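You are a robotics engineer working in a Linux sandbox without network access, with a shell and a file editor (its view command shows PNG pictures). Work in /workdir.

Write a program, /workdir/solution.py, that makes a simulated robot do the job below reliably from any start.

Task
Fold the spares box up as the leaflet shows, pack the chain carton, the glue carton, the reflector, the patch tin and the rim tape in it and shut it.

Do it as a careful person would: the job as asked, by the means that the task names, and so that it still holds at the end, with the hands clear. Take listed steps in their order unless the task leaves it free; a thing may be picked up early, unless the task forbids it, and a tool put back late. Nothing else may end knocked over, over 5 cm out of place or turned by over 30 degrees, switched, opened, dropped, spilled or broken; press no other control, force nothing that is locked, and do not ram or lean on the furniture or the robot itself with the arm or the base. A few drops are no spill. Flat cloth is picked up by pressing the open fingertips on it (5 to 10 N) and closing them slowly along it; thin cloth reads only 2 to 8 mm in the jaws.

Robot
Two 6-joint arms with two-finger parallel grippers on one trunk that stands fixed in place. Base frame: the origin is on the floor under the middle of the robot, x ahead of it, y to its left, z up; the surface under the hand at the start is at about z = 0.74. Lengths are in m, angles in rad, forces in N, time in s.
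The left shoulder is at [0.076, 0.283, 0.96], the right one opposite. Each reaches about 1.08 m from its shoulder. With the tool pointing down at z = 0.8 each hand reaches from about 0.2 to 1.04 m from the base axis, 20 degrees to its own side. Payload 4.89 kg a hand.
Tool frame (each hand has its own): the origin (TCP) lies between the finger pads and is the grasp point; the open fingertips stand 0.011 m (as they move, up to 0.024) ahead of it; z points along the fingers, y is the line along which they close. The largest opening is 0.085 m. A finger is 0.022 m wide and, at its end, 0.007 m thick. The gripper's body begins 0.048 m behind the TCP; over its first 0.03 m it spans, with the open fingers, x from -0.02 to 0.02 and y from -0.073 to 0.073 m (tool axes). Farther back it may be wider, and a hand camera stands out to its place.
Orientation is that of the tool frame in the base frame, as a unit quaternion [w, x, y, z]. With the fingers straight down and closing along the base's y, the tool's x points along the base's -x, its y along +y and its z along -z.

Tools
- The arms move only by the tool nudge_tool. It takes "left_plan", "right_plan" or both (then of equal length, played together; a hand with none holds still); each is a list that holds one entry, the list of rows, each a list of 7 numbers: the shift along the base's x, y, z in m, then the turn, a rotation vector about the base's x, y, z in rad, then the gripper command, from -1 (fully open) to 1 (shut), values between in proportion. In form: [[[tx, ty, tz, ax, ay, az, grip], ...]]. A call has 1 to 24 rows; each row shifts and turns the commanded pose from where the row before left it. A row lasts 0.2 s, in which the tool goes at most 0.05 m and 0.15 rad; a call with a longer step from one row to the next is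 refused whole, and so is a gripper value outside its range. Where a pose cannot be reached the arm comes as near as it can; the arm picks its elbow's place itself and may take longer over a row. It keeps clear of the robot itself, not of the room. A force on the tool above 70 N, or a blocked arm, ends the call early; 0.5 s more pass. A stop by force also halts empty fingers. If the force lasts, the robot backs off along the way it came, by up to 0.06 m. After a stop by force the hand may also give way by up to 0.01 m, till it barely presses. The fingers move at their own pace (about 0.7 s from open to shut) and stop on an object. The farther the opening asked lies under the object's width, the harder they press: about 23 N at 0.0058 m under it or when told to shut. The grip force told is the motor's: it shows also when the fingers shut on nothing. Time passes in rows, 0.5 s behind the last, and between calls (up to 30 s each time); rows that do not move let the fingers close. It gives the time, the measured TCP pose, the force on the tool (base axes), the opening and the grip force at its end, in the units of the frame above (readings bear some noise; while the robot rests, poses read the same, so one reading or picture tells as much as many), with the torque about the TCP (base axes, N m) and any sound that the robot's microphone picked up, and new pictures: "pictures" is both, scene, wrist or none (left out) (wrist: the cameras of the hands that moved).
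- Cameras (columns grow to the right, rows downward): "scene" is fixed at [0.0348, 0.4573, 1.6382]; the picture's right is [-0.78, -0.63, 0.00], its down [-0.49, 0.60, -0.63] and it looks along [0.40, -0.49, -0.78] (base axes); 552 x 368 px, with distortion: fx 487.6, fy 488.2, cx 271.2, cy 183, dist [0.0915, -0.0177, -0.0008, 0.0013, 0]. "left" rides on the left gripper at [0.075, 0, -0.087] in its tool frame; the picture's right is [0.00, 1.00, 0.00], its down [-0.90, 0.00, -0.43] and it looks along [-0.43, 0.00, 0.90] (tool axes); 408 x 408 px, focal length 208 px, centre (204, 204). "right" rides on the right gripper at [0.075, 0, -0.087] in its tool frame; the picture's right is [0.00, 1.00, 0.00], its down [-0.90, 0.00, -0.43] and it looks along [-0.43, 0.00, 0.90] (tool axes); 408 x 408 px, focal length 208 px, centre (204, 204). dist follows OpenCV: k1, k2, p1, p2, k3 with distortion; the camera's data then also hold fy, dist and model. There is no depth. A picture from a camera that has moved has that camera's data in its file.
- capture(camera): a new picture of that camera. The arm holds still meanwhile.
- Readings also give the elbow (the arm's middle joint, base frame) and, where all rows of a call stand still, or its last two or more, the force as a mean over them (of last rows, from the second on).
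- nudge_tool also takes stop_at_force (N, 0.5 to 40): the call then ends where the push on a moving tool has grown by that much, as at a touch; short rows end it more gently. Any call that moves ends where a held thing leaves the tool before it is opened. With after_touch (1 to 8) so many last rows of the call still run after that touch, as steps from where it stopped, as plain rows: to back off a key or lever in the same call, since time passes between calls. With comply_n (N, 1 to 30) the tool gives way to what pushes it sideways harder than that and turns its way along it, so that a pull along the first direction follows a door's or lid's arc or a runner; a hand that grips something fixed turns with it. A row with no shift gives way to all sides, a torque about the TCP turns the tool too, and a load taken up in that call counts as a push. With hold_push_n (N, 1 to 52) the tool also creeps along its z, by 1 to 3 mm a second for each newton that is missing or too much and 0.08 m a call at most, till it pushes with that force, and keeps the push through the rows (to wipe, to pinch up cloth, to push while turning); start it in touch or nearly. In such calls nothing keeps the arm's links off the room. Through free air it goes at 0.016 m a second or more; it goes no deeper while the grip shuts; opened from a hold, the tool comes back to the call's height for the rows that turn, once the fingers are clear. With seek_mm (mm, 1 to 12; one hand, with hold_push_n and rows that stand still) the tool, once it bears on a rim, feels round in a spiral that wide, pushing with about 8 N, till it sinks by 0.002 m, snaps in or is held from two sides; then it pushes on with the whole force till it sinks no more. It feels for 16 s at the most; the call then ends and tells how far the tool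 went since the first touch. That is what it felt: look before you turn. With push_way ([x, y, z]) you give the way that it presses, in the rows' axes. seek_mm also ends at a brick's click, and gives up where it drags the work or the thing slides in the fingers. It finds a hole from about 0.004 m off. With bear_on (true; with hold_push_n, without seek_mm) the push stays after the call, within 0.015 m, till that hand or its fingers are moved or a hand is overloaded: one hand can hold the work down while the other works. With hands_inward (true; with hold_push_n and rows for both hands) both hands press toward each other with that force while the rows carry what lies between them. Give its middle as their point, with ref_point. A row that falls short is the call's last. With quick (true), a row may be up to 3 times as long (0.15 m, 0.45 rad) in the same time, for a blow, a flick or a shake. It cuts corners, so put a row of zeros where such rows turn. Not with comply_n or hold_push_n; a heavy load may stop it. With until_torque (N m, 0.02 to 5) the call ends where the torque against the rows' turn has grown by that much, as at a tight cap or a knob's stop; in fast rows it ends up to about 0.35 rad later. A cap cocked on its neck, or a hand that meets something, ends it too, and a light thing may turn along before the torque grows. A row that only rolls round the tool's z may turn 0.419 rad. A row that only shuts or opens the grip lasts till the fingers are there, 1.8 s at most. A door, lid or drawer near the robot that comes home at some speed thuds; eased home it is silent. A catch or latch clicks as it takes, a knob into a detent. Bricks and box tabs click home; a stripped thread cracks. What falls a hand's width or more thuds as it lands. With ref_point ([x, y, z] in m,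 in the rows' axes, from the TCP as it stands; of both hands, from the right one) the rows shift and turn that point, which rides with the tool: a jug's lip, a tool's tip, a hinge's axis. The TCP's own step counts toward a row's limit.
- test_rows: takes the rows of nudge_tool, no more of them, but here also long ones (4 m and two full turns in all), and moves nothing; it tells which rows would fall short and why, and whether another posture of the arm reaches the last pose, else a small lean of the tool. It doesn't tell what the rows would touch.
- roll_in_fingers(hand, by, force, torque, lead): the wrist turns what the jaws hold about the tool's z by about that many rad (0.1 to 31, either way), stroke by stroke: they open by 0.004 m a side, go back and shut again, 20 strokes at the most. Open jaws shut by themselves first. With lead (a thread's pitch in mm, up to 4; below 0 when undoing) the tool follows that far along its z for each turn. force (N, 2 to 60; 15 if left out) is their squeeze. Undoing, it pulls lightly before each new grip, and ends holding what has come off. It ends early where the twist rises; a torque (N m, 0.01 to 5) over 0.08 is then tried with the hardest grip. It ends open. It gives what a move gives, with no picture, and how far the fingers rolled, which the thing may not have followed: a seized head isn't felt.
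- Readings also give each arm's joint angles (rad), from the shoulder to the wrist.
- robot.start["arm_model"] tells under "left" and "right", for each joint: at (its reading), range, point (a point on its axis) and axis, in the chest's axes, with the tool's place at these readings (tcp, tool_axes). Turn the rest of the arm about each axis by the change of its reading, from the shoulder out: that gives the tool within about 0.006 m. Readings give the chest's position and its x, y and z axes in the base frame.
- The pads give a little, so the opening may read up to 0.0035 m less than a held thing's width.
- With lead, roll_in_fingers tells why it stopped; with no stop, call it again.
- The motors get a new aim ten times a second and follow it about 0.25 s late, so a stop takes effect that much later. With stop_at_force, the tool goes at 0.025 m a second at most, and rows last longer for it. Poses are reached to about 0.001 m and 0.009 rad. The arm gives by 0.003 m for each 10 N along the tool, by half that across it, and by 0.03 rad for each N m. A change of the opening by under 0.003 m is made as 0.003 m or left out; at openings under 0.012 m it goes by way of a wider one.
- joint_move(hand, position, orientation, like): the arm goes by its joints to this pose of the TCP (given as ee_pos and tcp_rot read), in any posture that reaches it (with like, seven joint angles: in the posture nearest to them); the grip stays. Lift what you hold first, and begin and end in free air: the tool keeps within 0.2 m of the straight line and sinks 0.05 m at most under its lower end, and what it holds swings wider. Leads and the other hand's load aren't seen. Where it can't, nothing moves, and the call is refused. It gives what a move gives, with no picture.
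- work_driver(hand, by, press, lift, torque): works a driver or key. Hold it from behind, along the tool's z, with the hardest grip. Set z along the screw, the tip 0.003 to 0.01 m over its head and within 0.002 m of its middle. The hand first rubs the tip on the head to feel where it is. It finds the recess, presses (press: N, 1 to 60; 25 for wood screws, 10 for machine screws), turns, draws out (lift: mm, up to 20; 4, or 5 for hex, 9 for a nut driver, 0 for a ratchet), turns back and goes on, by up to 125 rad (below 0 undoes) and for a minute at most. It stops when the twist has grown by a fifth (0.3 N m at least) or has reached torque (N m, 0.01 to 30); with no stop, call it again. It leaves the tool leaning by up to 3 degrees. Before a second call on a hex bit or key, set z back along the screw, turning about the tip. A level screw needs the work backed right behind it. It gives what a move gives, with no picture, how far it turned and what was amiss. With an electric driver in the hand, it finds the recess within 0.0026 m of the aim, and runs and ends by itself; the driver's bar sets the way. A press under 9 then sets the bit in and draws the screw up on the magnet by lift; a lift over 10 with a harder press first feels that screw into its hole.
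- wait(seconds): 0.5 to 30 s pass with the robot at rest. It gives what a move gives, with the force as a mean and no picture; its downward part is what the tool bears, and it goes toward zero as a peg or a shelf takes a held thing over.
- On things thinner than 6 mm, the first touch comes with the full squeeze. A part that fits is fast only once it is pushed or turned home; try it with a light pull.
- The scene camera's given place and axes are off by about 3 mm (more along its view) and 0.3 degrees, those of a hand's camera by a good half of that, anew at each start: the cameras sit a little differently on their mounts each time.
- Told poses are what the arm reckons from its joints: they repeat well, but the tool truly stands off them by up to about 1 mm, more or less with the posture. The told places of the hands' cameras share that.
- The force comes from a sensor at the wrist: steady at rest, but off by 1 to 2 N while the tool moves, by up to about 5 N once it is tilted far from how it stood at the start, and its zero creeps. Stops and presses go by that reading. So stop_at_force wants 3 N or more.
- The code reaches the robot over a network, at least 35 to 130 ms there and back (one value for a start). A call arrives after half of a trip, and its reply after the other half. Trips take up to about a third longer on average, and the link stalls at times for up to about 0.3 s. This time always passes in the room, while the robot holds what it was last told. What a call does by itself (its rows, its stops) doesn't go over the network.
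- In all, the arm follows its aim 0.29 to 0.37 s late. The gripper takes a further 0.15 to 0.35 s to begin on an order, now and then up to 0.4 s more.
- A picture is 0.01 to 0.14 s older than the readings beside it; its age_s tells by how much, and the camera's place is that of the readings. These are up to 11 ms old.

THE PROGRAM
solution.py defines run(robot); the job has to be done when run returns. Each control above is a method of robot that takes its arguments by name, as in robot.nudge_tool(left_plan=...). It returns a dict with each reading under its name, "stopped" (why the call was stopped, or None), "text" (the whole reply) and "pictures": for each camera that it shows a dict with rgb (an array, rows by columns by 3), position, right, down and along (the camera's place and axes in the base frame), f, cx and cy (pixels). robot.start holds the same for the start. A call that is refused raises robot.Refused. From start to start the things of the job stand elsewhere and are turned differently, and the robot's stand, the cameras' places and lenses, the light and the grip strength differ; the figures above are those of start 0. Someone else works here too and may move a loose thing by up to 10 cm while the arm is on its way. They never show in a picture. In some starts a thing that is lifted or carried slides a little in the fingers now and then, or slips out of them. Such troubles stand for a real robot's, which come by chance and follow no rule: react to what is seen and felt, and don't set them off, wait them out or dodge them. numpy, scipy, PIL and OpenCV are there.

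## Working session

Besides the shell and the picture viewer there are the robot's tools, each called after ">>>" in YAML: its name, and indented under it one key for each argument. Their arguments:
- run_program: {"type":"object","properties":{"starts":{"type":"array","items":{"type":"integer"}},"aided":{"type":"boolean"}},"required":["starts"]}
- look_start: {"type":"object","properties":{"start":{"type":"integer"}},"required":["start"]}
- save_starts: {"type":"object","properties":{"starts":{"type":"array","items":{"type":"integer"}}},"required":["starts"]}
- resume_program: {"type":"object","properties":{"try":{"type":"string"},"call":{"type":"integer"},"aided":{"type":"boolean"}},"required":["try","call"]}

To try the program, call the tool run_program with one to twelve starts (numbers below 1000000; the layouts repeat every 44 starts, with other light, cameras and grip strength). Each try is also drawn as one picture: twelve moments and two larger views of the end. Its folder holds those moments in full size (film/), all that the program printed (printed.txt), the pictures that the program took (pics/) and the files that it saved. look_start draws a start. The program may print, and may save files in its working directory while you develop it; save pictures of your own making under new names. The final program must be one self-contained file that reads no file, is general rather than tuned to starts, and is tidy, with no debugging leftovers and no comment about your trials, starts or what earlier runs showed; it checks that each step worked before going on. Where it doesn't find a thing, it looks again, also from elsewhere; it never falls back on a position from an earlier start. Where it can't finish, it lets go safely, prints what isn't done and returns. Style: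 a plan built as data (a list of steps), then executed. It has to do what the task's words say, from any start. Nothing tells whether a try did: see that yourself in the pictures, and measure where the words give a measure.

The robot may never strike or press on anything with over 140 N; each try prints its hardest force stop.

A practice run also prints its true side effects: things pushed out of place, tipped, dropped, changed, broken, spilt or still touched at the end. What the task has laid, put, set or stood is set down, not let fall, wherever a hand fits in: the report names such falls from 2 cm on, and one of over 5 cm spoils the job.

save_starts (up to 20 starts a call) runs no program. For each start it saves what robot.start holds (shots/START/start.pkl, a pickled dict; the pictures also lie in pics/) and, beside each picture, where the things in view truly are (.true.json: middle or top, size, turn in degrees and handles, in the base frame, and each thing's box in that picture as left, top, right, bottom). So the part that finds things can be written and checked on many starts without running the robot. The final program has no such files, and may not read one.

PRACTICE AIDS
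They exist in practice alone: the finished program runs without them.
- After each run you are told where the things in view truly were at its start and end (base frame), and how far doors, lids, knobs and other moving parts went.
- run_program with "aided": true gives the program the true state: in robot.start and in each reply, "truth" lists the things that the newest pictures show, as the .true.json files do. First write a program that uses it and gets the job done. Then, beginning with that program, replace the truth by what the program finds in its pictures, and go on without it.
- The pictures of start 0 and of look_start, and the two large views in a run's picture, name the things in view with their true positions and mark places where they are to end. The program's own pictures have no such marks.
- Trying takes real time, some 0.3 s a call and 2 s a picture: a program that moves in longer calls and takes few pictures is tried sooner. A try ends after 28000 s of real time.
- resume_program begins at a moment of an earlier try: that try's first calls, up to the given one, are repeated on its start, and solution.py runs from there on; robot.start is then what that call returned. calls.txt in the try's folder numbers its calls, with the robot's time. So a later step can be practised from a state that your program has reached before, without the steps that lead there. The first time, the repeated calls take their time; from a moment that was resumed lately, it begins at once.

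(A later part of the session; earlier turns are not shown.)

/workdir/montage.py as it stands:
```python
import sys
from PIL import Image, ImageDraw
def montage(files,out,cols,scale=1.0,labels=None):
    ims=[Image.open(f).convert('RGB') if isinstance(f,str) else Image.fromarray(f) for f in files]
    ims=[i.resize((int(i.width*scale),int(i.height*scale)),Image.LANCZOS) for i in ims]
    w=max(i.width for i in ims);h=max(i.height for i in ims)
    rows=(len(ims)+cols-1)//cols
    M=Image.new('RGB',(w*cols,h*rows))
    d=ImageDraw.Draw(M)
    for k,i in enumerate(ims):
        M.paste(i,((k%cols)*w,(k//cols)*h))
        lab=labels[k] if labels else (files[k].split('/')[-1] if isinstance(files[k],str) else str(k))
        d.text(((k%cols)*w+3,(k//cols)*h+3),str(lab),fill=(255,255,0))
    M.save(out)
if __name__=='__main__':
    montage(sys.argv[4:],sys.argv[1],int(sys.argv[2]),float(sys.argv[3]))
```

View /workdir/tmp/m.png

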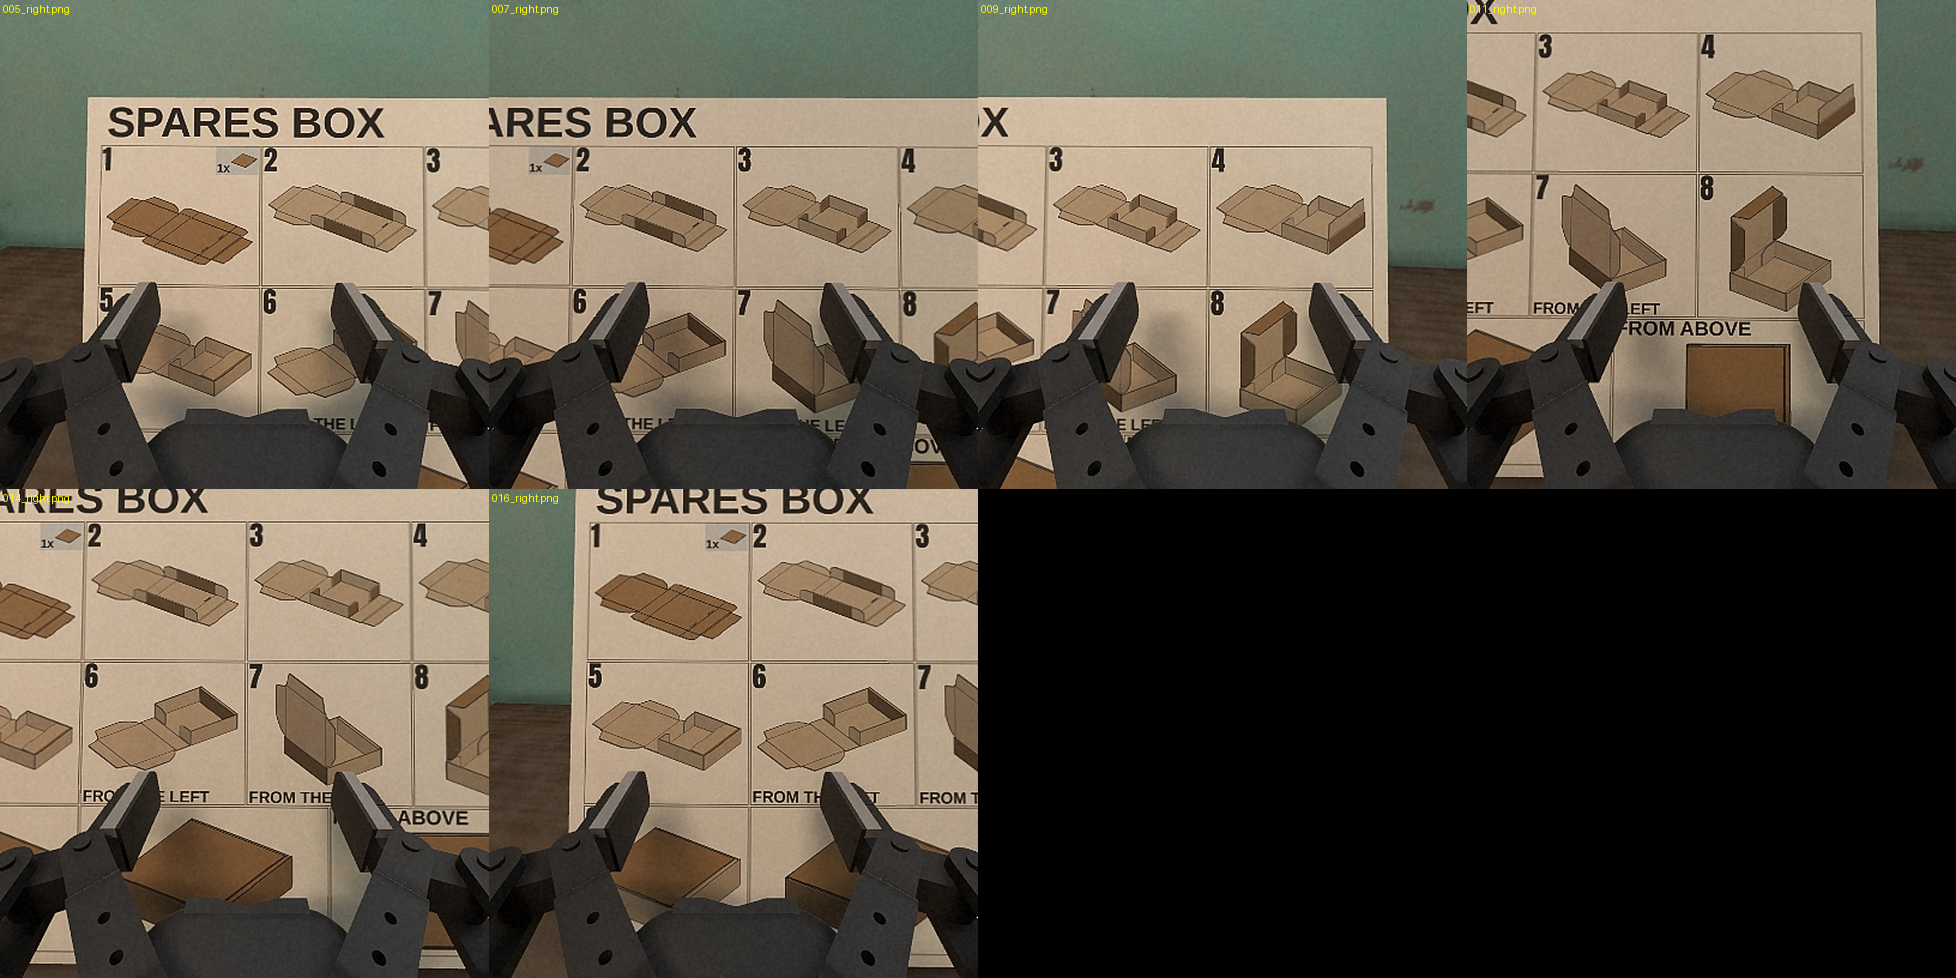

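View /workdir/tmp/m2.png

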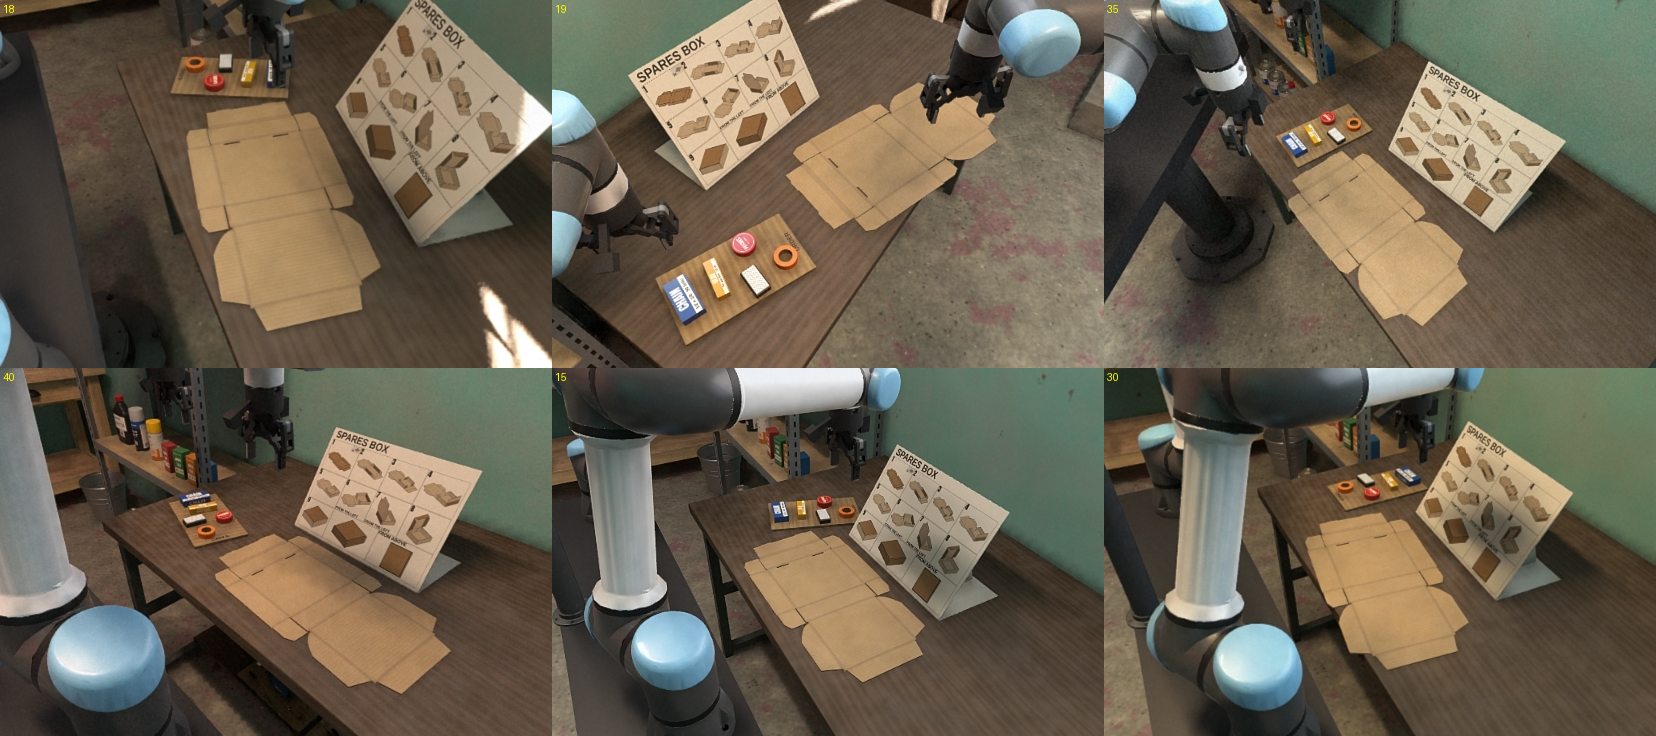

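```bash
cd /workdir; python3 - <<'E'
import json,pickle,numpy as np
from collections import defaultdict
acc=defaultdict(lambda: defaultdict(list))
for i in range(44):
    T={}
    for c in ['scene','left','right']:
        for t in json.load(open(f'/workdir/shots/{i}/pics/000_{c}.true.json'))['things']:
            T[t['name']]=t
    b=T['spares box']; c=np.array(b['centre']); y=np.radians(b['yaw'])
    if 'spares box left side' in T:
        d=np.array(T['spares box left side']['centre'])-c
    R=np.array([[np.cos(y),-np.sin(y),0],[np.sin(y),np.cos(y),0],[0,0,1]])
    for n,t in T.items():
        if n.startswith('spares box'):
            for k in ['centre','pivot','top']:
                if k in t: acc[n][k].append(R.T@(np.array(t[k])-c))
            if 'axis' in t: acc[n]['axis'].append(R.T@np.array(t['axis'])/1000)
            if 'handles' in t: acc[n]['handle'].append(R.T@(np.array(t['handles'][0])-c))
            if 'shut_open' in t: acc[n]['so'].append(np.array(t['shut_open'])/1000)
    if 'inner tube box' in T: print(i,T['inner tube box'])
    if i in (18,19,35,40):
        S=pickle.load(open(f'/workdir/shots/{i}/start.pkl','rb'))
        print(i,S['left_ee_pos'],S['right_ee_pos'],S['left_tcp_rot'],S['right_tcp_rot'],S['chest position'],S['chest axes'],S['right_joint angles'],S['left_joint angles'])
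for n in acc:
    print(n,{k:(np.round(np.mean(v,0)*1000,1).tolist()) for k,v in acc[n].items()}, len(list(acc[n].values())[0]))
E
python3 -c "
from PIL import Image
a=Image.open('runs/004_start13/pics/011_right.png').crop((50,20,340,270)).resize((1160,1000),Image.LANCZOS)
b=Image.open('runs/004_start13/pics/016_right.png').crop((80,130,350,350)).resize((1080,880),Image.LANCZOS)
M=Image.new('RGB',(2240,1000));M.paste(a,(0,0));M.paste(b,(1160,0));M.resize((1568,700),Image.LANCZOS).save('tmp/m.png')"
```

```text
9 {'name': 'inner tube box', 'centre': [0.79, 0.6, 0.692], 'size': [0.06, 0.045, 0.12], 'yaw': -97.0, 'tilt': 0, 'foot_top_z': [0.632, 0.752]}
18 [0.5771, 0.3575, 1.0482] [0.5427, -0.1406, 1.0182] [0.0, 0.0, 1.0, 0.0] [0.0, 0.0, 1.0, 0.0] [-0.0001, -0.0, 0.9599] [[1.0, 0.0, 0.0], [0.0, 1.0, 0.0], [0.0, 0.0, 1.0]] [0.283, 0.161, 0.0, 1.721, 1.881, 1.571, 0.283] [-0.14, 0.054, 0.0, 1.759, 1.813, 1.571, -0.14]
19 [0.5038, 0.2444, 0.9733] [0.6501, -0.3296, 1.0296] [0.0, 0.0, 1.0, 0.0] [0.001, 0.0, 1.0, 0.0] [0.0, -0.0001, 0.9599] [[1.0, 0.0, 0.0], [0.0, 1.0, 0.0], [0.0, 0.0, 1.0]] [-0.075, 0.244, 0.0, 1.587, 1.833, 1.571, -0.075] [0.093, 0.012, 0.0, 2.007, 2.019, 1.571, 0.091]
28 {'name': 'inner tube box', 'centre': [0.69, 0.65, 0.692], 'size': [0.06, 0.045, 0.12], 'yaw': -97.0, 'tilt': 0, 'foot_top_z': [0.632, 0.752]}
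32 {'name': 'inner tube box', 'centre': [0.74, 0.6, 0.692], 'size': [0.06, 0.045, 0.12], 'yaw': -97.0, 'tilt': 0, 'foot_top_z': [0.632, 0.752]}
35 [0.5108, 0.2299, 1.0085] [0.5199, -0.2099, 1.0612] [-0.001, 0.0, 1.0, 0.0] [0.001, 0.0, 1.0, 0.0] [0.0003, -0.0001, 0.9601] [[1.0, 0.0, 0.0], [0.0, 1.0, 0.0], [0.0, 0.0, 1.0]] [0.161, 0.009, 0.0, 1.772, 1.782, 1.571, 0.161] [0.12, 0.005, 0.0, 1.915, 1.92, 1.571, 0.12]
40 [0.6269, 0.3248, 1.0062] [0.5337, -0.1715, 1.0416] [0.001, 0.0, 1.0, -0.001] [0.0, 0.0, 1.0, 0.0] [0.0, 0.0001, 0.96] [[1.0, 0.0, 0.0], [0.0, 1.0, 0.0], [0.0, 0.0, 1.0]] [0.23, 0.091, 0.0, 1.737, 1.827, 1.571, 0.23] [-0.07, 0.209, 0.0, 1.693, 1.904, 1.569, -0.068]
42 {'name': 'inner tube box', 'centre': [0.74, 0.5, 0.692], 'size': [0.06, 0.045, 0.12], 'yaw': -97.0, 'tilt': 0, 'foot_top_z': [0.632, 0.752]}
spares box {'centre': [0.0, 0.0, 0.0]} 44
spares box inside {'top': [0.0, 1.8, 2.0]} 44
spares box left side {'centre': [-128.2, 0.2, 0.0], 'pivot': [-101.4, 0.1, 0.0], 'axis': [0.0, 1.0, 0.0], 'so': [90.0, 0.0]} 42
spares box left back ear {'centre': [-127.9, 117.7, 0.0], 'pivot': [-128.6, 88.4, 0.0], 'axis': [1.0, -0.0, 0.0], 'handle': [-117.3, 140.3, 0.0], 'so': [90.0, 0.0]} 40
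spares box left front ear {'centre': [-128.0, -117.4, 0.0], 'pivot': [-128.8, -88.0, 0.0], 'axis': [-1.0, 0.0, 0.0], 'handle': [-117.6, -140.1, 0.0], 'so': [90.0, 0.0]} 42
spares box back wall {'centre': [0.0, 118.3, 0.0], 'pivot': [-0.0, 91.6, 0.0], 'axis': [1.0, -0.0, 0.0], 'so': [90.0, 0.0]} 38
spares box left lid wing {'centre': [-117.6, 234.9, 0.0], 'pivot': [-96.8, 231.4, 0.0], 'axis': [0.0, 1.0, 0.0], 'handle': [-133.8, 247.2, 0.0], 'so': [90.0, 0.0]} 17
spares box front wall {'centre': [-0.1, -118.3, 0.0], 'pivot': [-0.1, -91.5, 0.0], 'axis': [-1.0, 0.0, 0.0], 'so': [90.0, 0.0]} 39
spares box wall top {'centre': [-0.1, -148.1, 0.0], 'pivot': [-0.0, -144.5, 0.0], 'axis': [-1.0, 0.0, 0.0], 'so': [90.0, 0.0]} 36
spares box lid {'centre': [-0.3, 231.3, 0.0], 'pivot': [-0.2, 144.7, 0.0], 'axis': [1.0, 0.0, 0.0], 'so': [90.0, 0.0]} 10
spares box lid flap {'centre': [0.0, 339.8, 0.0], 'pivot': [-0.1, 317.9, 0.0], 'axis': [1.0, 0.0, 0.0], 'handle': [-0.2, 354.9, 0.0], 'so': [90.0, 0.0]} 3
spares box inner wall {'centre': [-0.2, -177.5, 0.0], 'pivot': [-0.1, -151.2, 0.0], 'axis': [-1.0, -0.0, 0.0], 'handle': [-0.2, -195.5, 0.0], 'so': [90.0, 0.0]} 23
spares box right front ear {'centre': [128.0, -117.4, 0.0], 'pivot': [128.8, -88.0, 0.0], 'axis': [-1.0, -0.0, 0.0], 'handle': [124.0, -140.1, 0.0], 'so': [90.0, 0.0]} 8
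spares box right side {'centre': [127.9, 0.1, 0.0], 'pivot': [101.4, 0.1, 0.0], 'axis': [0.0, -1.0, 0.0], 'so': [90.0, 0.0]} 8
spares box right back ear {'centre': [126.9, 118.3, 0.0], 'pivot': [127.7, 89.3, 0.0], 'axis': [1.0, 0.0, 0.0], 'handle': [122.5, 141.1, 0.0], 'so': [90.0, 0.0]} 3
spares box right lid wing {'centre': [115.4, 235.3, 0.0], 'pivot': [94.8, 232.3, 0.0], 'axis': [0.0, -1.0, 0.0], 'handle': [132.0, 248.1, 0.0], 'so': [90.0, 0.0]} 1
```

View /workdir/tmp/m.png

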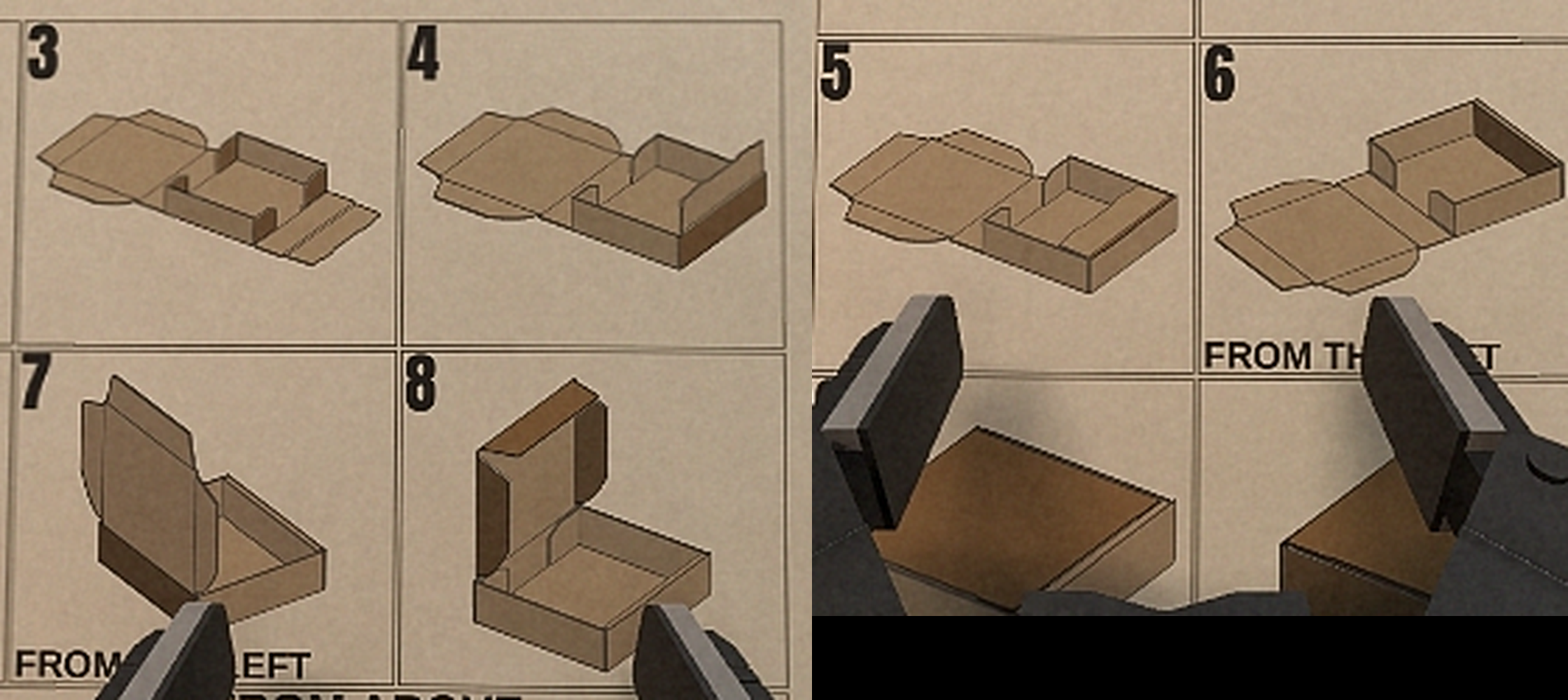

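```bash
cd /workdir
cat > dev.py <<'E'
import numpy as np, time
from scipy.spatial.transform import Rotation as Rot
np.set_printoptions(precision=4,suppress=True,linewidth=200)
def quat(R):
    q=Rot.from_matrix(R).as_quat(); return [float(q[3]),float(q[0]),float(q[1]),float(q[2])]
def mat(q): return Rot.from_quat([q[1],q[2],q[3],q[0]]).as_matrix()
def rv(v): return Rot.from_rotvec(v).as_matrix()
def Rz(a): return rv([0,0,a])
def unit(v): v=np.array(v,float); return v/np.linalg.norm(v)
def frame(z,x):
    z=unit(z); x=np.array(x,float); x=unit(x-z*(x@z)); return np.array([x,np.cross(z,x),z]).T
class Dev:
    def __init__(s,robot):
        s.r=robot; s.last=robot.start; s.T={}
        s.cmd={h:(np.array(robot.start[h+'_ee_pos']),mat(robot.start[h+'_tcp_rot'])) for h in('left','right')}
        s.grip={h:(-1 if robot.start[h+'_finger_gap']>0.08 else 1) for h in('left','right')}
        s.note(robot.start)
    def note(s,r):
        if 'left_ee_pos' in r: s.last=r
        for t in r.get('truth',[]) or []: s.T[t['name']]=t
        return r
    def setbox(s):
        b=s.T['spares box']; s.B=np.array(b['centre']); s.B[2]=0.74; s.RB=Rz(np.radians(b['yaw']))
    def W(s,p): return s.B+s.RB@(np.array(p,float)/1000)
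    def L(s,p): return s.RB.T@(np.array(p,float)-s.B)*1000
    def pose(s,h): return np.array(s.last[h+'_ee_pos']),mat(s.last[h+'_tcp_rot'])
    def sync(s,h): s.cmd[h]=s.pose(h)
    def tip(s,h,d=0.024):
        p,R=s.pose(h); return s.L(p+R[:,2]*d)
    def F(s,h): return s.RB.T@np.array(s.last[h+'_wrist_force'])
    def rows(s,h,poses,step,grip,turn=0.14):
        p,R=s.cmd[h]; out=[]
        for q,Q in poses:
            w=Rot.from_matrix(Q@R.T).as_rotvec(); d=q-p
            n=max(1,int(np.ceil(max(np.linalg.norm(d)/step,np.linalg.norm(w)/turn)-1e-9)))
            out+=[[*map(float,d/n),*map(float,w/n),grip]]*n; p,R=q,Q
        s.cmd[h]=(p,R); return out
    def path(s,h,poses,step=0.045,grip=None,**kw):
        if grip is not None: s.grip[h]=grip
        rows=s.rows(h,poses,step,s.grip[h])
        for i in range(0,len(rows),24):
            r=s.note(s.r.nudge_tool(**{h+'_plan':[rows[i:i+24]]},**kw))
            if r['stopped']:
                print('STOP',r['stopped']); s.sync(h); break
        return r
    def tp(s,tip,z,x,d=0.024):
        R=s.RB@frame(z,x); return s.W(tip)-R[:,2]*d,R
    def go(s,h,tip,z,x,d=0.024,**kw): return s.path(h,[s.tp(tip,z,x,d)],**kw)
    def show(s,tag,h):
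        print(tag,h,'tip',s.tip(h).round(1),'cmd',s.L(s.cmd[h][0]+s.cmd[h][1][:,2]*0.024).round(1),'F',s.F(h).round(1),'t',s.last['time'],extra(s.last))
    def angles(s,cam='scene'):
        r=s.note(s.r.capture(camera=cam))
        o={t['name'][11:]:t['now'] for t in r['truth'] if 'now' in t}
        b=[t for t in r['truth'] if t['name']=='spares box']
        print('  ANG',o,[(t['centre'],t['yaw'],t['tilt']) for t in b])
        return o
def extra(r):
    return [l for l in r['text'].split('\n') if not l.startswith(('left_','right_','chest','time'))]
E
cat > exp.py <<'E'
def run(robot):
    d=Dev(robot); d.setbox()
    dn=[0,0,-1]
    # right hand holds, leaning to +Y ; left hand works
    d.go('right',[0,40,150],[0,-0.4,-1],[1,0,0],grip=1)
    d.show('above','right')
    r=d.go('right',[0,40,15],[0,-0.4,-1],[1,0,0]); d.show('near','right')
    r=d.go('right',[0,40,-5],[0,-0.4,-1],[1,0,0],step=0.002,stop_at_force=5); d.show('touch','right'); print(r['text'])
    r=d.note(robot.nudge_tool(right_plan=[[[0,0,0,0,0,0,1]]*5],hold_push_n=15,bear_on=True)); d.show('bear','right')
    d.go('left',[170,-40,150],dn,[0,-1,0],grip=1); d.show('above','left')
    d.go('left',[170,-40,10],dn,[0,-1,0]); d.show('near','left')
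    r=d.go('left',[170,-40,-5],dn,[0,-1,0],step=0.001,stop_at_force=4); d.show('touch','left')
    r=d.note(robot.wait(seconds=0.5)); d.show('wait','left')
    z=d.tip('left')[2]+0.8
    r=d.go('left',[170,-40,z],dn,[0,-1,0]); d.show('up','left')
    r=d.go('left',[155,-40,z],dn,[0,-1,0],step=0.001,stop_at_force=4); d.show('edge','left')
    r=d.note(robot.wait(seconds=0.5)); d.show('wait','left'); d.show('wait','right')
    x=d.tip('left')[0]
    Lr=53.3
    for a in range(5,95,5):
        t=np.radians(a)
        d.go('left',[x-Lr*(1-np.cos(t))-0.5,-40,z+Lr*np.sin(t)*min(1,1.5-a/100)],dn,[0,-1,0]); d.show('arc%d'%a,'left')
        if a%15==0: d.angles()
    d.go('left',[170,-40,60],dn,[0,-1,0]); d.angles()
    robot.wait(seconds=10); d.angles()
E
cat dev.py exp.py > solution.py
```

```text
(no output)
```

>>> run_program:
  starts: [13]
  aided: true

```text
start 13: the program ran to its end; ended at 53 s after 39 calls; force stops 0; side effects: spares box is still touched; picture: runs/005_start13/film.png
truly, at the start (base frame, m): spares box middle [0.438, -0.156, 0.741], turned -171.0 degrees; chain carton middle [0.608, 0.302, 0.76], turned -10.0 degrees; spares box inside top [0.438, -0.157, 0.743], turned -171.0 degrees; glue carton middle [0.597, 0.233, 0.759], turned -17.0 degrees; reflector middle [0.538, 0.181, 0.758], turned -8.0 degrees; patch tin middle [0.618, 0.144, 0.758], turned -3.0 degrees; rim tape middle [0.532, 0.102, 0.757], turned -13.0 degrees; spares board middle [0.583, 0.193, 0.744], turned -13.0 degrees; spares box left side middle [0.564, -0.136, 0.741], turned to 0.0 degrees (shut 90.0, open 0.0); spares box left back ear middle [0.583, -0.252, 0.741], turned to 0.0 degrees (shut 90.0, open 0.0); spares box left front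 ear middle [0.546, -0.019, 0.741], turned to -0.0 degrees (shut 90.0, open 0.0); spares box back wall middle [0.456, -0.272, 0.741], turned to -0.0 degrees (shut 90.0, open 0.0); box leaflet middle [0.798, -0.225, 0.873], turned -86.0 degrees; spares box front wall middle [0.419, -0.039, 0.741], turned to -0.0 degrees (shut 90.0, open 0.0); spares box wall top middle [0.415, -0.009, 0.741], turned to -0.0 degrees (shut 90.0, open 0.0); spares box left lid wing middle [0.591, -0.369, 0.741], turned to 0.0 degrees (shut 90.0, open 0.0)
truly, at the end (base frame, m): spares box middle [0.438, -0.155, 0.741], turned -171.0 degrees; chain carton middle [0.608, 0.302, 0.76], turned -10.0 degrees; spares box inside top [0.439, -0.156, 0.743], turned -171.0 degrees; glue carton middle [0.597, 0.233, 0.759], turned -17.0 degrees; reflector middle [0.538, 0.181, 0.758], turned -8.0 degrees; patch tin middle [0.618, 0.144, 0.758], turned -3.0 degrees; rim tape middle [0.532, 0.102, 0.757], turned -13.0 degrees; spares box back wall middle [0.457, -0.272, 0.741], turned to 0.0 degrees (shut 90.0, open 0.0); spares box right side middle [0.312, -0.174, 0.741], turned to 0.0 degrees (shut 90.0, open 0.0); spares box right front ear middle [0.294, -0.058, 0.742], turned to -0.0 degrees (shut 90.0, open 0.0); spares box left side middle [0.565, -0.135, 0.741], turned to 0.0 degrees (shut 90.0, open 0.0); spares box left back ear middle [0.583, -0.251, 0.742], turned to 0.0 degrees (shut 90.0, open 0.0); spares box right back ear middle [0.33, -0.291, 0.742], turned to 0.0 degrees (shut 90.0, open 0.0); spares box front wall middle [0.42, -0.038, 0.741], turned to -0.0 degrees (shut 90.0, open 0.0); spares box lid middle [0.474, -0.383, 0.741], turned to -0.0 degrees (shut 90.0, open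 0.0); spares box wall top middle [0.415, -0.008, 0.741], turned to -0.0 degrees (shut 90.0, open 0.0)
truly, parts that move: spares box left side turns from 90 (shut) to 0 (open) degrees: 0 at the start, 0 to 0 on the way, 0 at the end; spares box left back ear turns from 90 (shut) to 0 (open) degrees: 0 at the start, 0 to 0 on the way, 0 at the end; spares box left front ear turns from 90 (shut) to 0 (open) degrees: -0 at the start, -0 to -0 on the way, -0 at the end; spares box back wall turns from 90 (shut) to 0 (open) degrees: -0 at the start, -0 to -0 on the way, 0 at the end; spares box front wall turns from 90 (shut) to 0 (open) degrees: -0 at the start, -0 to -0 on the way, -0 at the end; spares box wall top turns from 90 (shut) to 0 (open) degrees: -0 at the start, -0 to -0 on the way, -0 at the end; spares box left lid wing turns from 90 (shut) to 0 (open) degrees: 0 at the start, 0 to 0 on the way, 0 at the end; spares box right side turns from 90 (shut) to 0 (open) degrees: 0 at the start, 0 to 0 on the way, 0 at the end
741], -171.0, 0)]
arc50 left tip [146.4 -39.2  36.3] cmd [146.1 -40.   36.5] F [-0.3  0.1 -0.2] t 32.1 ["left joints allow a turn about the tool's z of: [2.443, -3.491]"]
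arc55 left tip [142.6 -39.8  36.6] cmd [142.4 -40.   37.2] F [-0.8  0.4 -0.2] t 33.1 ["left joints allow a turn about the tool's z of: [2.443, -3.491]"]
arc60 left tip [138.6 -39.6  36.6] cmd [138.5 -40.   37.2] F [-0.7 -0.1 -0.1] t 34.1 ["left joints allow a turn about the tool's z of: [2.443, -3.491]"]
  ANG {'right side': 0.0, 'back wall': 0.0, 'right front ear': -0.0, 'left side': 0.0, 'left back ear': 0.0, 'right back ear': 0.0, 'front wall': -0.0, 'lid': -0.0, 'wall top': -0.0} [([0.438, -0.155, 0.741], -171.0, 0)]
arc65 left tip [134.1 -40.1  36.4] cmd [134.4 -40.   36.8] F [-0.4  0.7  0. ] t 35.2 ["left joints allow a turn about the tool's z of: [2.443, -3.491]"]
arc70 left tip [130.2 -39.7  35.6] cmd [130.1 -40.   35.8] F [-0.5  0.7 -0.1] t 36.2 ["left joints allow a turn about the tool's z of: [2.443, -3.491]"]
arc75 left tip [125.7 -39.9  33.8] cmd [125.6 -40.   34.3] F [-0.7 -0.1 -0.1] t 37.2 ["left joints allow a turn about the tool's z of: [2.443, -3.491]"]
  ANG {'right side': 0.0, 'back wall': 0.0, 'right front ear': -0.0, 'left side': 0.0, 'left back ear': 0.0, 'right back ear': 0.0, 'front wall': -0.0, 'wall top': -0.0, 'lid': -0.0} [([0.438, -0.155, 0.741], -171.0, 0)]
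arc80 left tip [121.5 -39.6  32.1] cmd [121.1 -40.   32.4] F [-0.6  0.4  0.6] t 38.4 ["left joints allow a turn about the tool's z of: [2.443, -3.491]"]
arc85 left tip [116.8 -39.9  29.4] cmd [116.5 -40.   30.2] F [-0.8  0.5 -0.1] t 39.4 ["left joints allow a turn about the tool's z of: [2.443, -3.491]"]
arc90 left tip [112.1 -40.   27.5] cmd [111.9 -40.   27.7] F [-0.9  0.8  0.2] t 40.4 ["left joints allow a turn about the tool's z of: [2.443, -3.491]"]
  ANG {'right side': 0.0, 'back wall': 0.0, 'right front ear': -0.0, 'left side': 0.0, 'front wall': -0.0, 'left back ear': 0.0, 'right back ear': 0.0, 'wall top': -0.0, 'lid': -0.0} [([0.438, -0.155, 0.741], -171.0, 0)]
  ANG {'back wall': 0.0, 'right side': 0.0, 'right front ear': -0.0, 'left side': 0.0, 'left back ear': 0.0, 'right back ear': 0.0, 'front wall': -0.0, 'lid': -0.0, 'wall top': -0.0} [([0.438, -0.155, 0.741], -171.0, 0)]
  ANG {'back wall': 0.0, 'right side': 0.0, 'right front ear': -0.0, 'left side': 0.0, 'left back ear': 0.0, 'right back ear': 0.0, 'front wall': -0.0, 'lid': -0.0, 'wall top': -0.0} [([0.438, -0.155, 0.741], -171.0, 0)]
```

```bash
cd /workdir; head -42 runs/005_start13/printed.txt | cut -c1-170 | grep -v ANG | sed 's/\["left joints.*//; s/\["right joints.*//'; ls runs/005_start13/film
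```

```text
above right tip [ -0.1  40.  149.8] cmd [ -0.  40. 150.] F [-0.  -1.3  0.5] t 1.8 
near right tip [-0.1 39.9 15.1] cmd [-0. 40. 15.] F [ 0.1 -1.1  0.6] t 3.2 
STOP stopped in row 9 (right hand): the force on the tool changed by as much as was asked; the commanded pose now lies on the row's line, as far along as the tool got
touch right tip [ 0.  40.4  4.1] cmd [ 0.  40.4  4.1] F [ 0.5 -1.7  2.6] t 5.5 
time: 5.5
left_ee_pos: [0.5436, 0.3255, 1.0109]
left_tcp_rot: [0.0, 0.0, 1.0, 0.0]
left_wrist_force: [1.2, -0.8, 0.2]
left_moment: [0.12, 0.17, 0.0]
left_finger_gap: 0.0851
left_gripper_force: 0.1
left_joint angles: [-0.082, 0.012, 0.0, 1.902, 1.915, 1.571, -0.082]
left_elbow: [0.0661, 0.4129, 1.3849]
right_ee_pos: [0.4458, -0.2047, 0.7664]
right_tcp_rot: [-0.017, -0.078, 0.979, 0.189]
right_wrist_force: [-0.8, 1.6, 2.6]
right_moment: [-0.18, -0.08, -0.02]
right_finger_gap: 0.0
right_gripper_force: 35.3
right_joint angles: [-0.019, 0.349, 0.0, 2.391, 2.667, 1.196, -0.192]
right_elbow: [0.206, -0.4159, 1.3591]
right joints allow a turn about the tool's z of: [3.142, -2.793]
chest position: [-0.0002, 0.0, 0.96]
chest axes: [[1.0, 0.0, 0.0], [0.0, 1.0, 0.0], [0.0, 0.0, 1.0]]
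stopped in row 9 (right hand): the force on the tool changed by as much as was asked; the commanded pose now lies on the row's line, as far along as the tool got
bear right tip [-0.1 40.   3.1] cmd [ 0.  40.4  4.1] F [ 3.2  4.2 14.8] t 7.3 
above left tip [170.4 -40.5 149.8] cmd [170. -40. 150.] F [-0.8  0.4 -0.1] t 10.9 
near left tip [170.  -40.2   9.8] cmd [170. -40.  10.] F [-0.5  0.1  0.2] t 12.5 
touch left tip [169.8 -40.6  -5.1] cmd [170. -40.  -5.] F [-0.3  0.   0.6] t 16.3 
wait left tip [169.9 -40.5  -5.1] cmd [170. -40.  -5.] F [-0.6  0.2  0.8] t 17.4 []
up left tip [169.9 -40.5  -5.1] cmd [170.  -40.   -4.3] F [-0.7  0.1  0.5] t 18.4 
STOP stopped in row 8 (left hand): the force on the tool changed by as much as was asked; the commanded pose now lies on the row's line, as far along as the tool got
edge left tip [165.5 -40.8  -4.7] cmd [165.5 -40.8  -4.7] F [-0.2  0.8 -0.4] t 20.5 
wait left tip [165.7 -40.8  -4.7] cmd [165.5 -40.8  -4.7] F [-0.1  0.9 -0.3] t 21.7 []
wait right tip [-0.5 39.4  3.2] cmd [ 0.  40.4  4.1] F [ 1.6  2.  14.4] t 21.7 []
arc5 left tip [165.4 -39.6   0.6] cmd [165.  -40.    0.3] F [-0.6  0.3  0. ] t 22.7 
arc10 left tip [164.1 -40.2   4.9] cmd [164.3 -40.    5. ] F [-1.2 -0.   0.1] t 23.7 
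arc15 left tip [163.2 -39.8   9.2] cmd [163.3 -40.    9.5] F [-0.7  0.  -0.1] t 24.7 
arc20 left tip [162.2 -40.6  13.3] cmd [161.9 -40.   13.9] F [-0.4  0.6 -0.2] t 25.8 
arc25 left tip [160.5 -39.6  17.8] cmd [160.2 -40.   18.2] F [-0.9  0.5  0.5] t 26.8 
arc30 left tip [158.3 -39.8  22. ] cmd [158.  -40.   22.3] F [-1.   0.5 -0.2] t 27.8 
00_0s.png
01_6s.png
02_16s.png
03_22s.png
04_25s.png
05_28s.png
06_34s.png
07_37s.png
08_40s.png
09_42s.png
10_53s.png
11_53s.png
```

View /workdir/runs/005_start13/film.png

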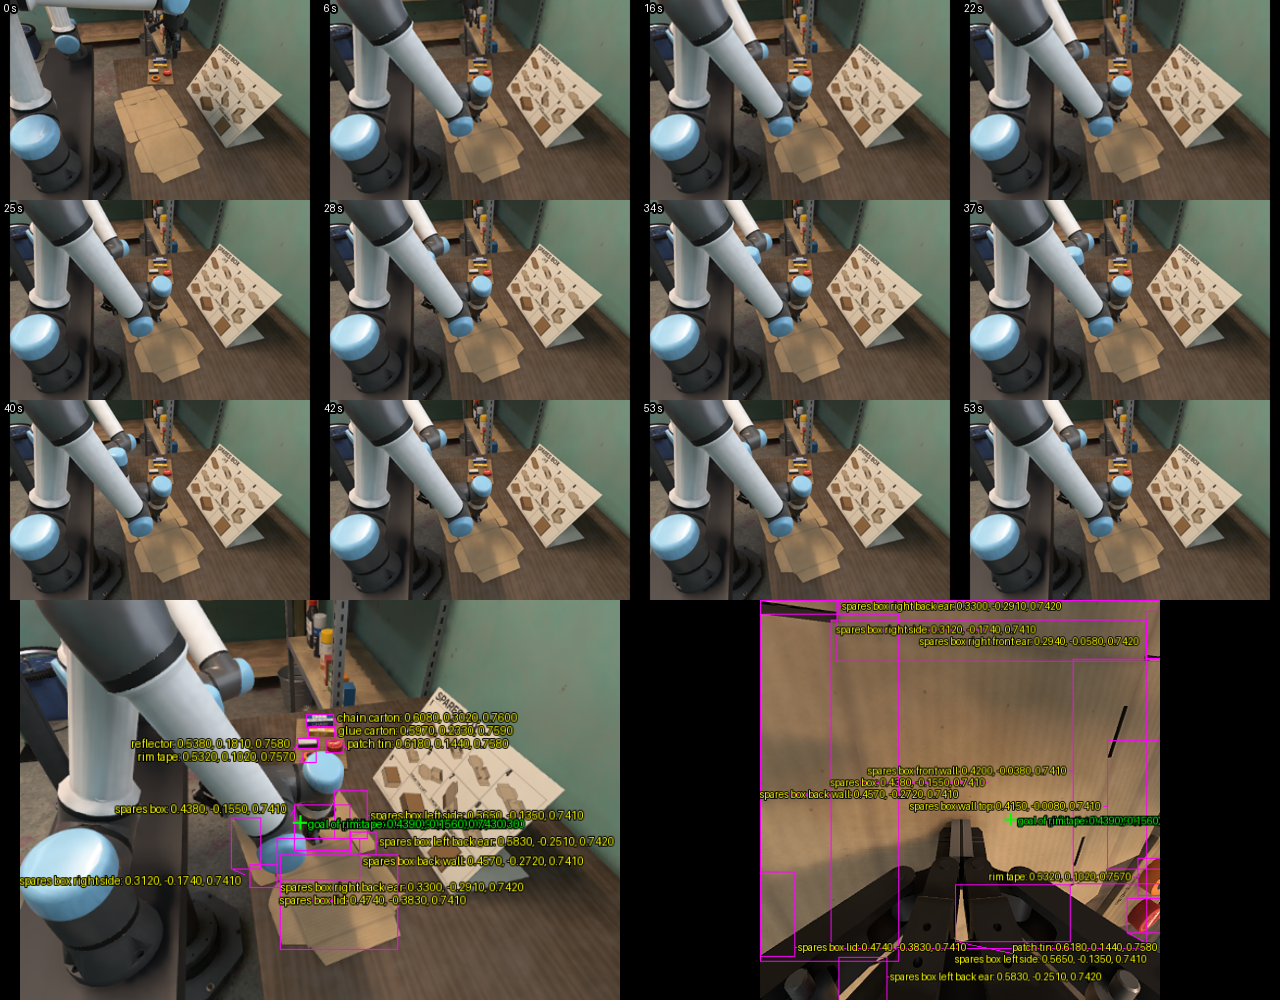

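```bash
cd /workdir; python3 - <<'E'
s=open('dev.py').read()
s=s.replace("import numpy as np, time","import numpy as np, time\n_LOG=open('log.txt','w')\ndef print(*a):\n    _LOG.write(' '.join(str(x) for x in a)+'\\n'); _LOG.flush()")
s=s.replace("if not l.startswith(('left_','right_','chest','time'))]","if not l.startswith(('left_','right_','chest','time','left joints','right joints','stopped in'))]")
s=s.replace("print('STOP',r['stopped'])","print('STOP',r['stopped'][:70])")
s=s.replace("o={t['name'][11:]:t['now'] for t in r['truth'] if 'now' in t}","o={t['name'][11:]:t['now'] for t in r['truth'] if 'now' in t and abs(t['now'])>0.5}")
open('dev.py','w').write(s)
E
cat > exp.py <<'E'
def run(robot):
    d=Dev(robot); d.setbox()
    dn=[0,0,-1]
    d.go('left',[60,-40,150],dn,[0,-1,0],grip=1); d.show('above','left')
    d.go('left',[60,-40,7],dn,[0,-1,0]); d.show('near','left')
    r=d.go('left',[60,-40,-5],dn,[0,-1,0],step=0.001,stop_at_force=4); d.show('touch','left')
    r=d.note(robot.wait(seconds=0.5)); d.show('wait','left')
    z=d.tip('left')[2]-1.8
    d.go('left',[60,-40,30],dn,[0,-1,0]); 
    d.go('left',[160,-40,30],dn,[0,-1,0]); 
    d.go('right',[0,40,150],[0,-0.4,-1],[1,0,0],grip=1)
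    r=d.go('right',[0,40,10],[0,-0.4,-1],[1,0,0]); d.show('near','right')
    r=d.go('right',[0,40,-5],[0,-0.4,-1],[1,0,0],step=0.002,stop_at_force=5); d.show('touch','right')
    r=d.note(robot.nudge_tool(right_plan=[[[0,0,0,0,0,0,1]]*5],hold_push_n=15,bear_on=True)); d.show('bear','right')
    d.go('left',[168,-40,10],dn,[0,-1,0]); d.show('near','left')
    r=d.go('left',[168,-40,z],dn,[0,-1,0]); d.show('up','left')
    r=d.go('left',[155,-40,z],dn,[0,-1,0],step=0.001,stop_at_force=4); d.show('edge','left')
    r=d.note(robot.wait(seconds=0.5)); d.show('wait','left'); d.show('wait','right')
    x=d.tip('left')[0]
    Lr=53.3
    for a in range(5,95,5):
        t=np.radians(a)
        d.go('left',[x-Lr*(1-np.cos(t))-1.0,-40,z+Lr*np.sin(t)*min(1,1.2-a/150)],dn,[0,-1,0]); d.show('arc%d'%a,'left')
        if a%15==0: d.angles()
    d.go('left',[170,-40,60],dn,[0,-1,0]); d.angles()
    robot.wait(seconds=10); d.angles()
E
cat dev.py exp.py > solution.py
```

```text
(no output)
```

>>> run_program:
  starts: [13]
  aided: true

```text
start 13: the program ran to its end; ended at 55 s after 42 calls; force stops 0; side effects: spares box is still touched; picture: runs/006_start13/film.png
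truly, at the start (base frame, m): spares box middle [0.438, -0.156, 0.741], turned -171.0 degrees; chain carton middle [0.608, 0.302, 0.76], turned -10.0 degrees; spares box inside top [0.438, -0.157, 0.743], turned -171.0 degrees; glue carton middle [0.597, 0.233, 0.759], turned -17.0 degrees; reflector middle [0.538, 0.181, 0.758], turned -8.0 degrees; patch tin middle [0.618, 0.144, 0.758], turned -3.0 degrees; rim tape middle [0.532, 0.102, 0.757], turned -13.0 degrees; spares board middle [0.583, 0.193, 0.744], turned -13.0 degrees; spares box left side middle [0.564, -0.136, 0.741], turned to 0.0 degrees (shut 90.0, open 0.0); spares box left back ear middle [0.583, -0.252, 0.741], turned to 0.0 degrees (shut 90.0, open 0.0); spares box left front ear middle [0.546, -0.019, 0.741], turned to -0.0 degrees (shut 90.0, open 0.0); spares box back wall middle [0.456, -0.272, 0.741], turned to -0.0 degrees (shut 90.0, open 0.0); box leaflet middle [0.798, -0.225, 0.873], turned -86.0 degrees; spares box front wall middle [0.419, -0.039, 0.741], turned to -0.0 degrees (shut 90.0, open 0.0); spares box wall top middle [0.415, -0.009, 0.741], turned to -0.0 degrees (shut 90.0, open 0.0); spares box left lid wing middle [0.591, -0.369, 0.741], turned to 0.0 degrees (shut 90.0, open 0.0)
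truly, at the end (base frame, m): spares box middle [0.438, -0.155, 0.741], turned -171.0 degrees; chain carton middle [0.608, 0.302, 0.76], turned -10.0 degrees; spares box inside top [0.439, -0.156, 0.743], turned -171.0 degrees; glue carton middle [0.597, 0.233, 0.759], turned -17.0 degrees; reflector middle [0.538, 0.181, 0.758], turned -8.0 degrees; patch tin middle [0.618, 0.144, 0.758], turned -3.0 degrees; rim tape middle [0.532, 0.102, 0.757], turned -13.0 degrees; spares box back wall middle [0.457, -0.271, 0.741], turned to 0.0 degrees (shut 90.0, open 0.0); spares box right side middle [0.312, -0.175, 0.741], turned to 0.0 degrees (shut 90.0, open 0.0); spares box right front ear middle [0.294, -0.058, 0.742], turned to -0.0 degrees (shut 90.0, open 0.0); spares box left side middle [0.565, -0.135, 0.741], turned to 0.0 degrees (shut 90.0, open 0.0); spares box right back ear middle [0.33, -0.291, 0.742], turned to 0.1 degrees (shut 90.0, open 0.0); spares box left back ear middle [0.583, -0.251, 0.742], turned to 0.0 degrees (shut 90.0, open 0.0); spares box front wall middle [0.42, -0.038, 0.741], turned to -0.0 degrees (shut 90.0, open 0.0); spares box lid middle [0.474, -0.383, 0.741], turned to -0.0 degrees (shut 90.0, open 0.0); spares box wall top middle [0.415, -0.008, 0.741], turned to -0.0 degrees (shut 90.0, open 0.0)
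truly, parts that move: spares box left side turns from 90 (shut) to 0 (open) degrees: 0 at the start, 0 to 0 on the way, 0 at the end; spares box left back ear turns from 90 (shut) to 0 (open) degrees: 0 at the start, 0 to 0 on the way, 0 at the end; spares box left front ear turns from 90 (shut) to 0 (open) degrees: -0 at the start, -0 to -0 on the way, 0 at the end; spares box back wall turns from 90 (shut) to 0 (open) degrees: -0 at the start, -0 to -0 on the way, 0 at the end; spares box front wall turns from 90 (shut) to 0 (open) degrees: -0 at the start, -0 to -0 on the way, -0 at the end; spares box wall top turns from 90 (shut) to 0 (open) degrees: -0 at the start, -0 to -0 on the way, -0 at the end; spares box left lid wing turns from 90 (shut) to 0 (open) degrees: 0 at the start, 0 to 0 on the way, 0 at the end; spares box right side turns from 90 (shut) to 0 (open) degrees: 0 at the start, 0 to 0 on the way, 0 at the end
```

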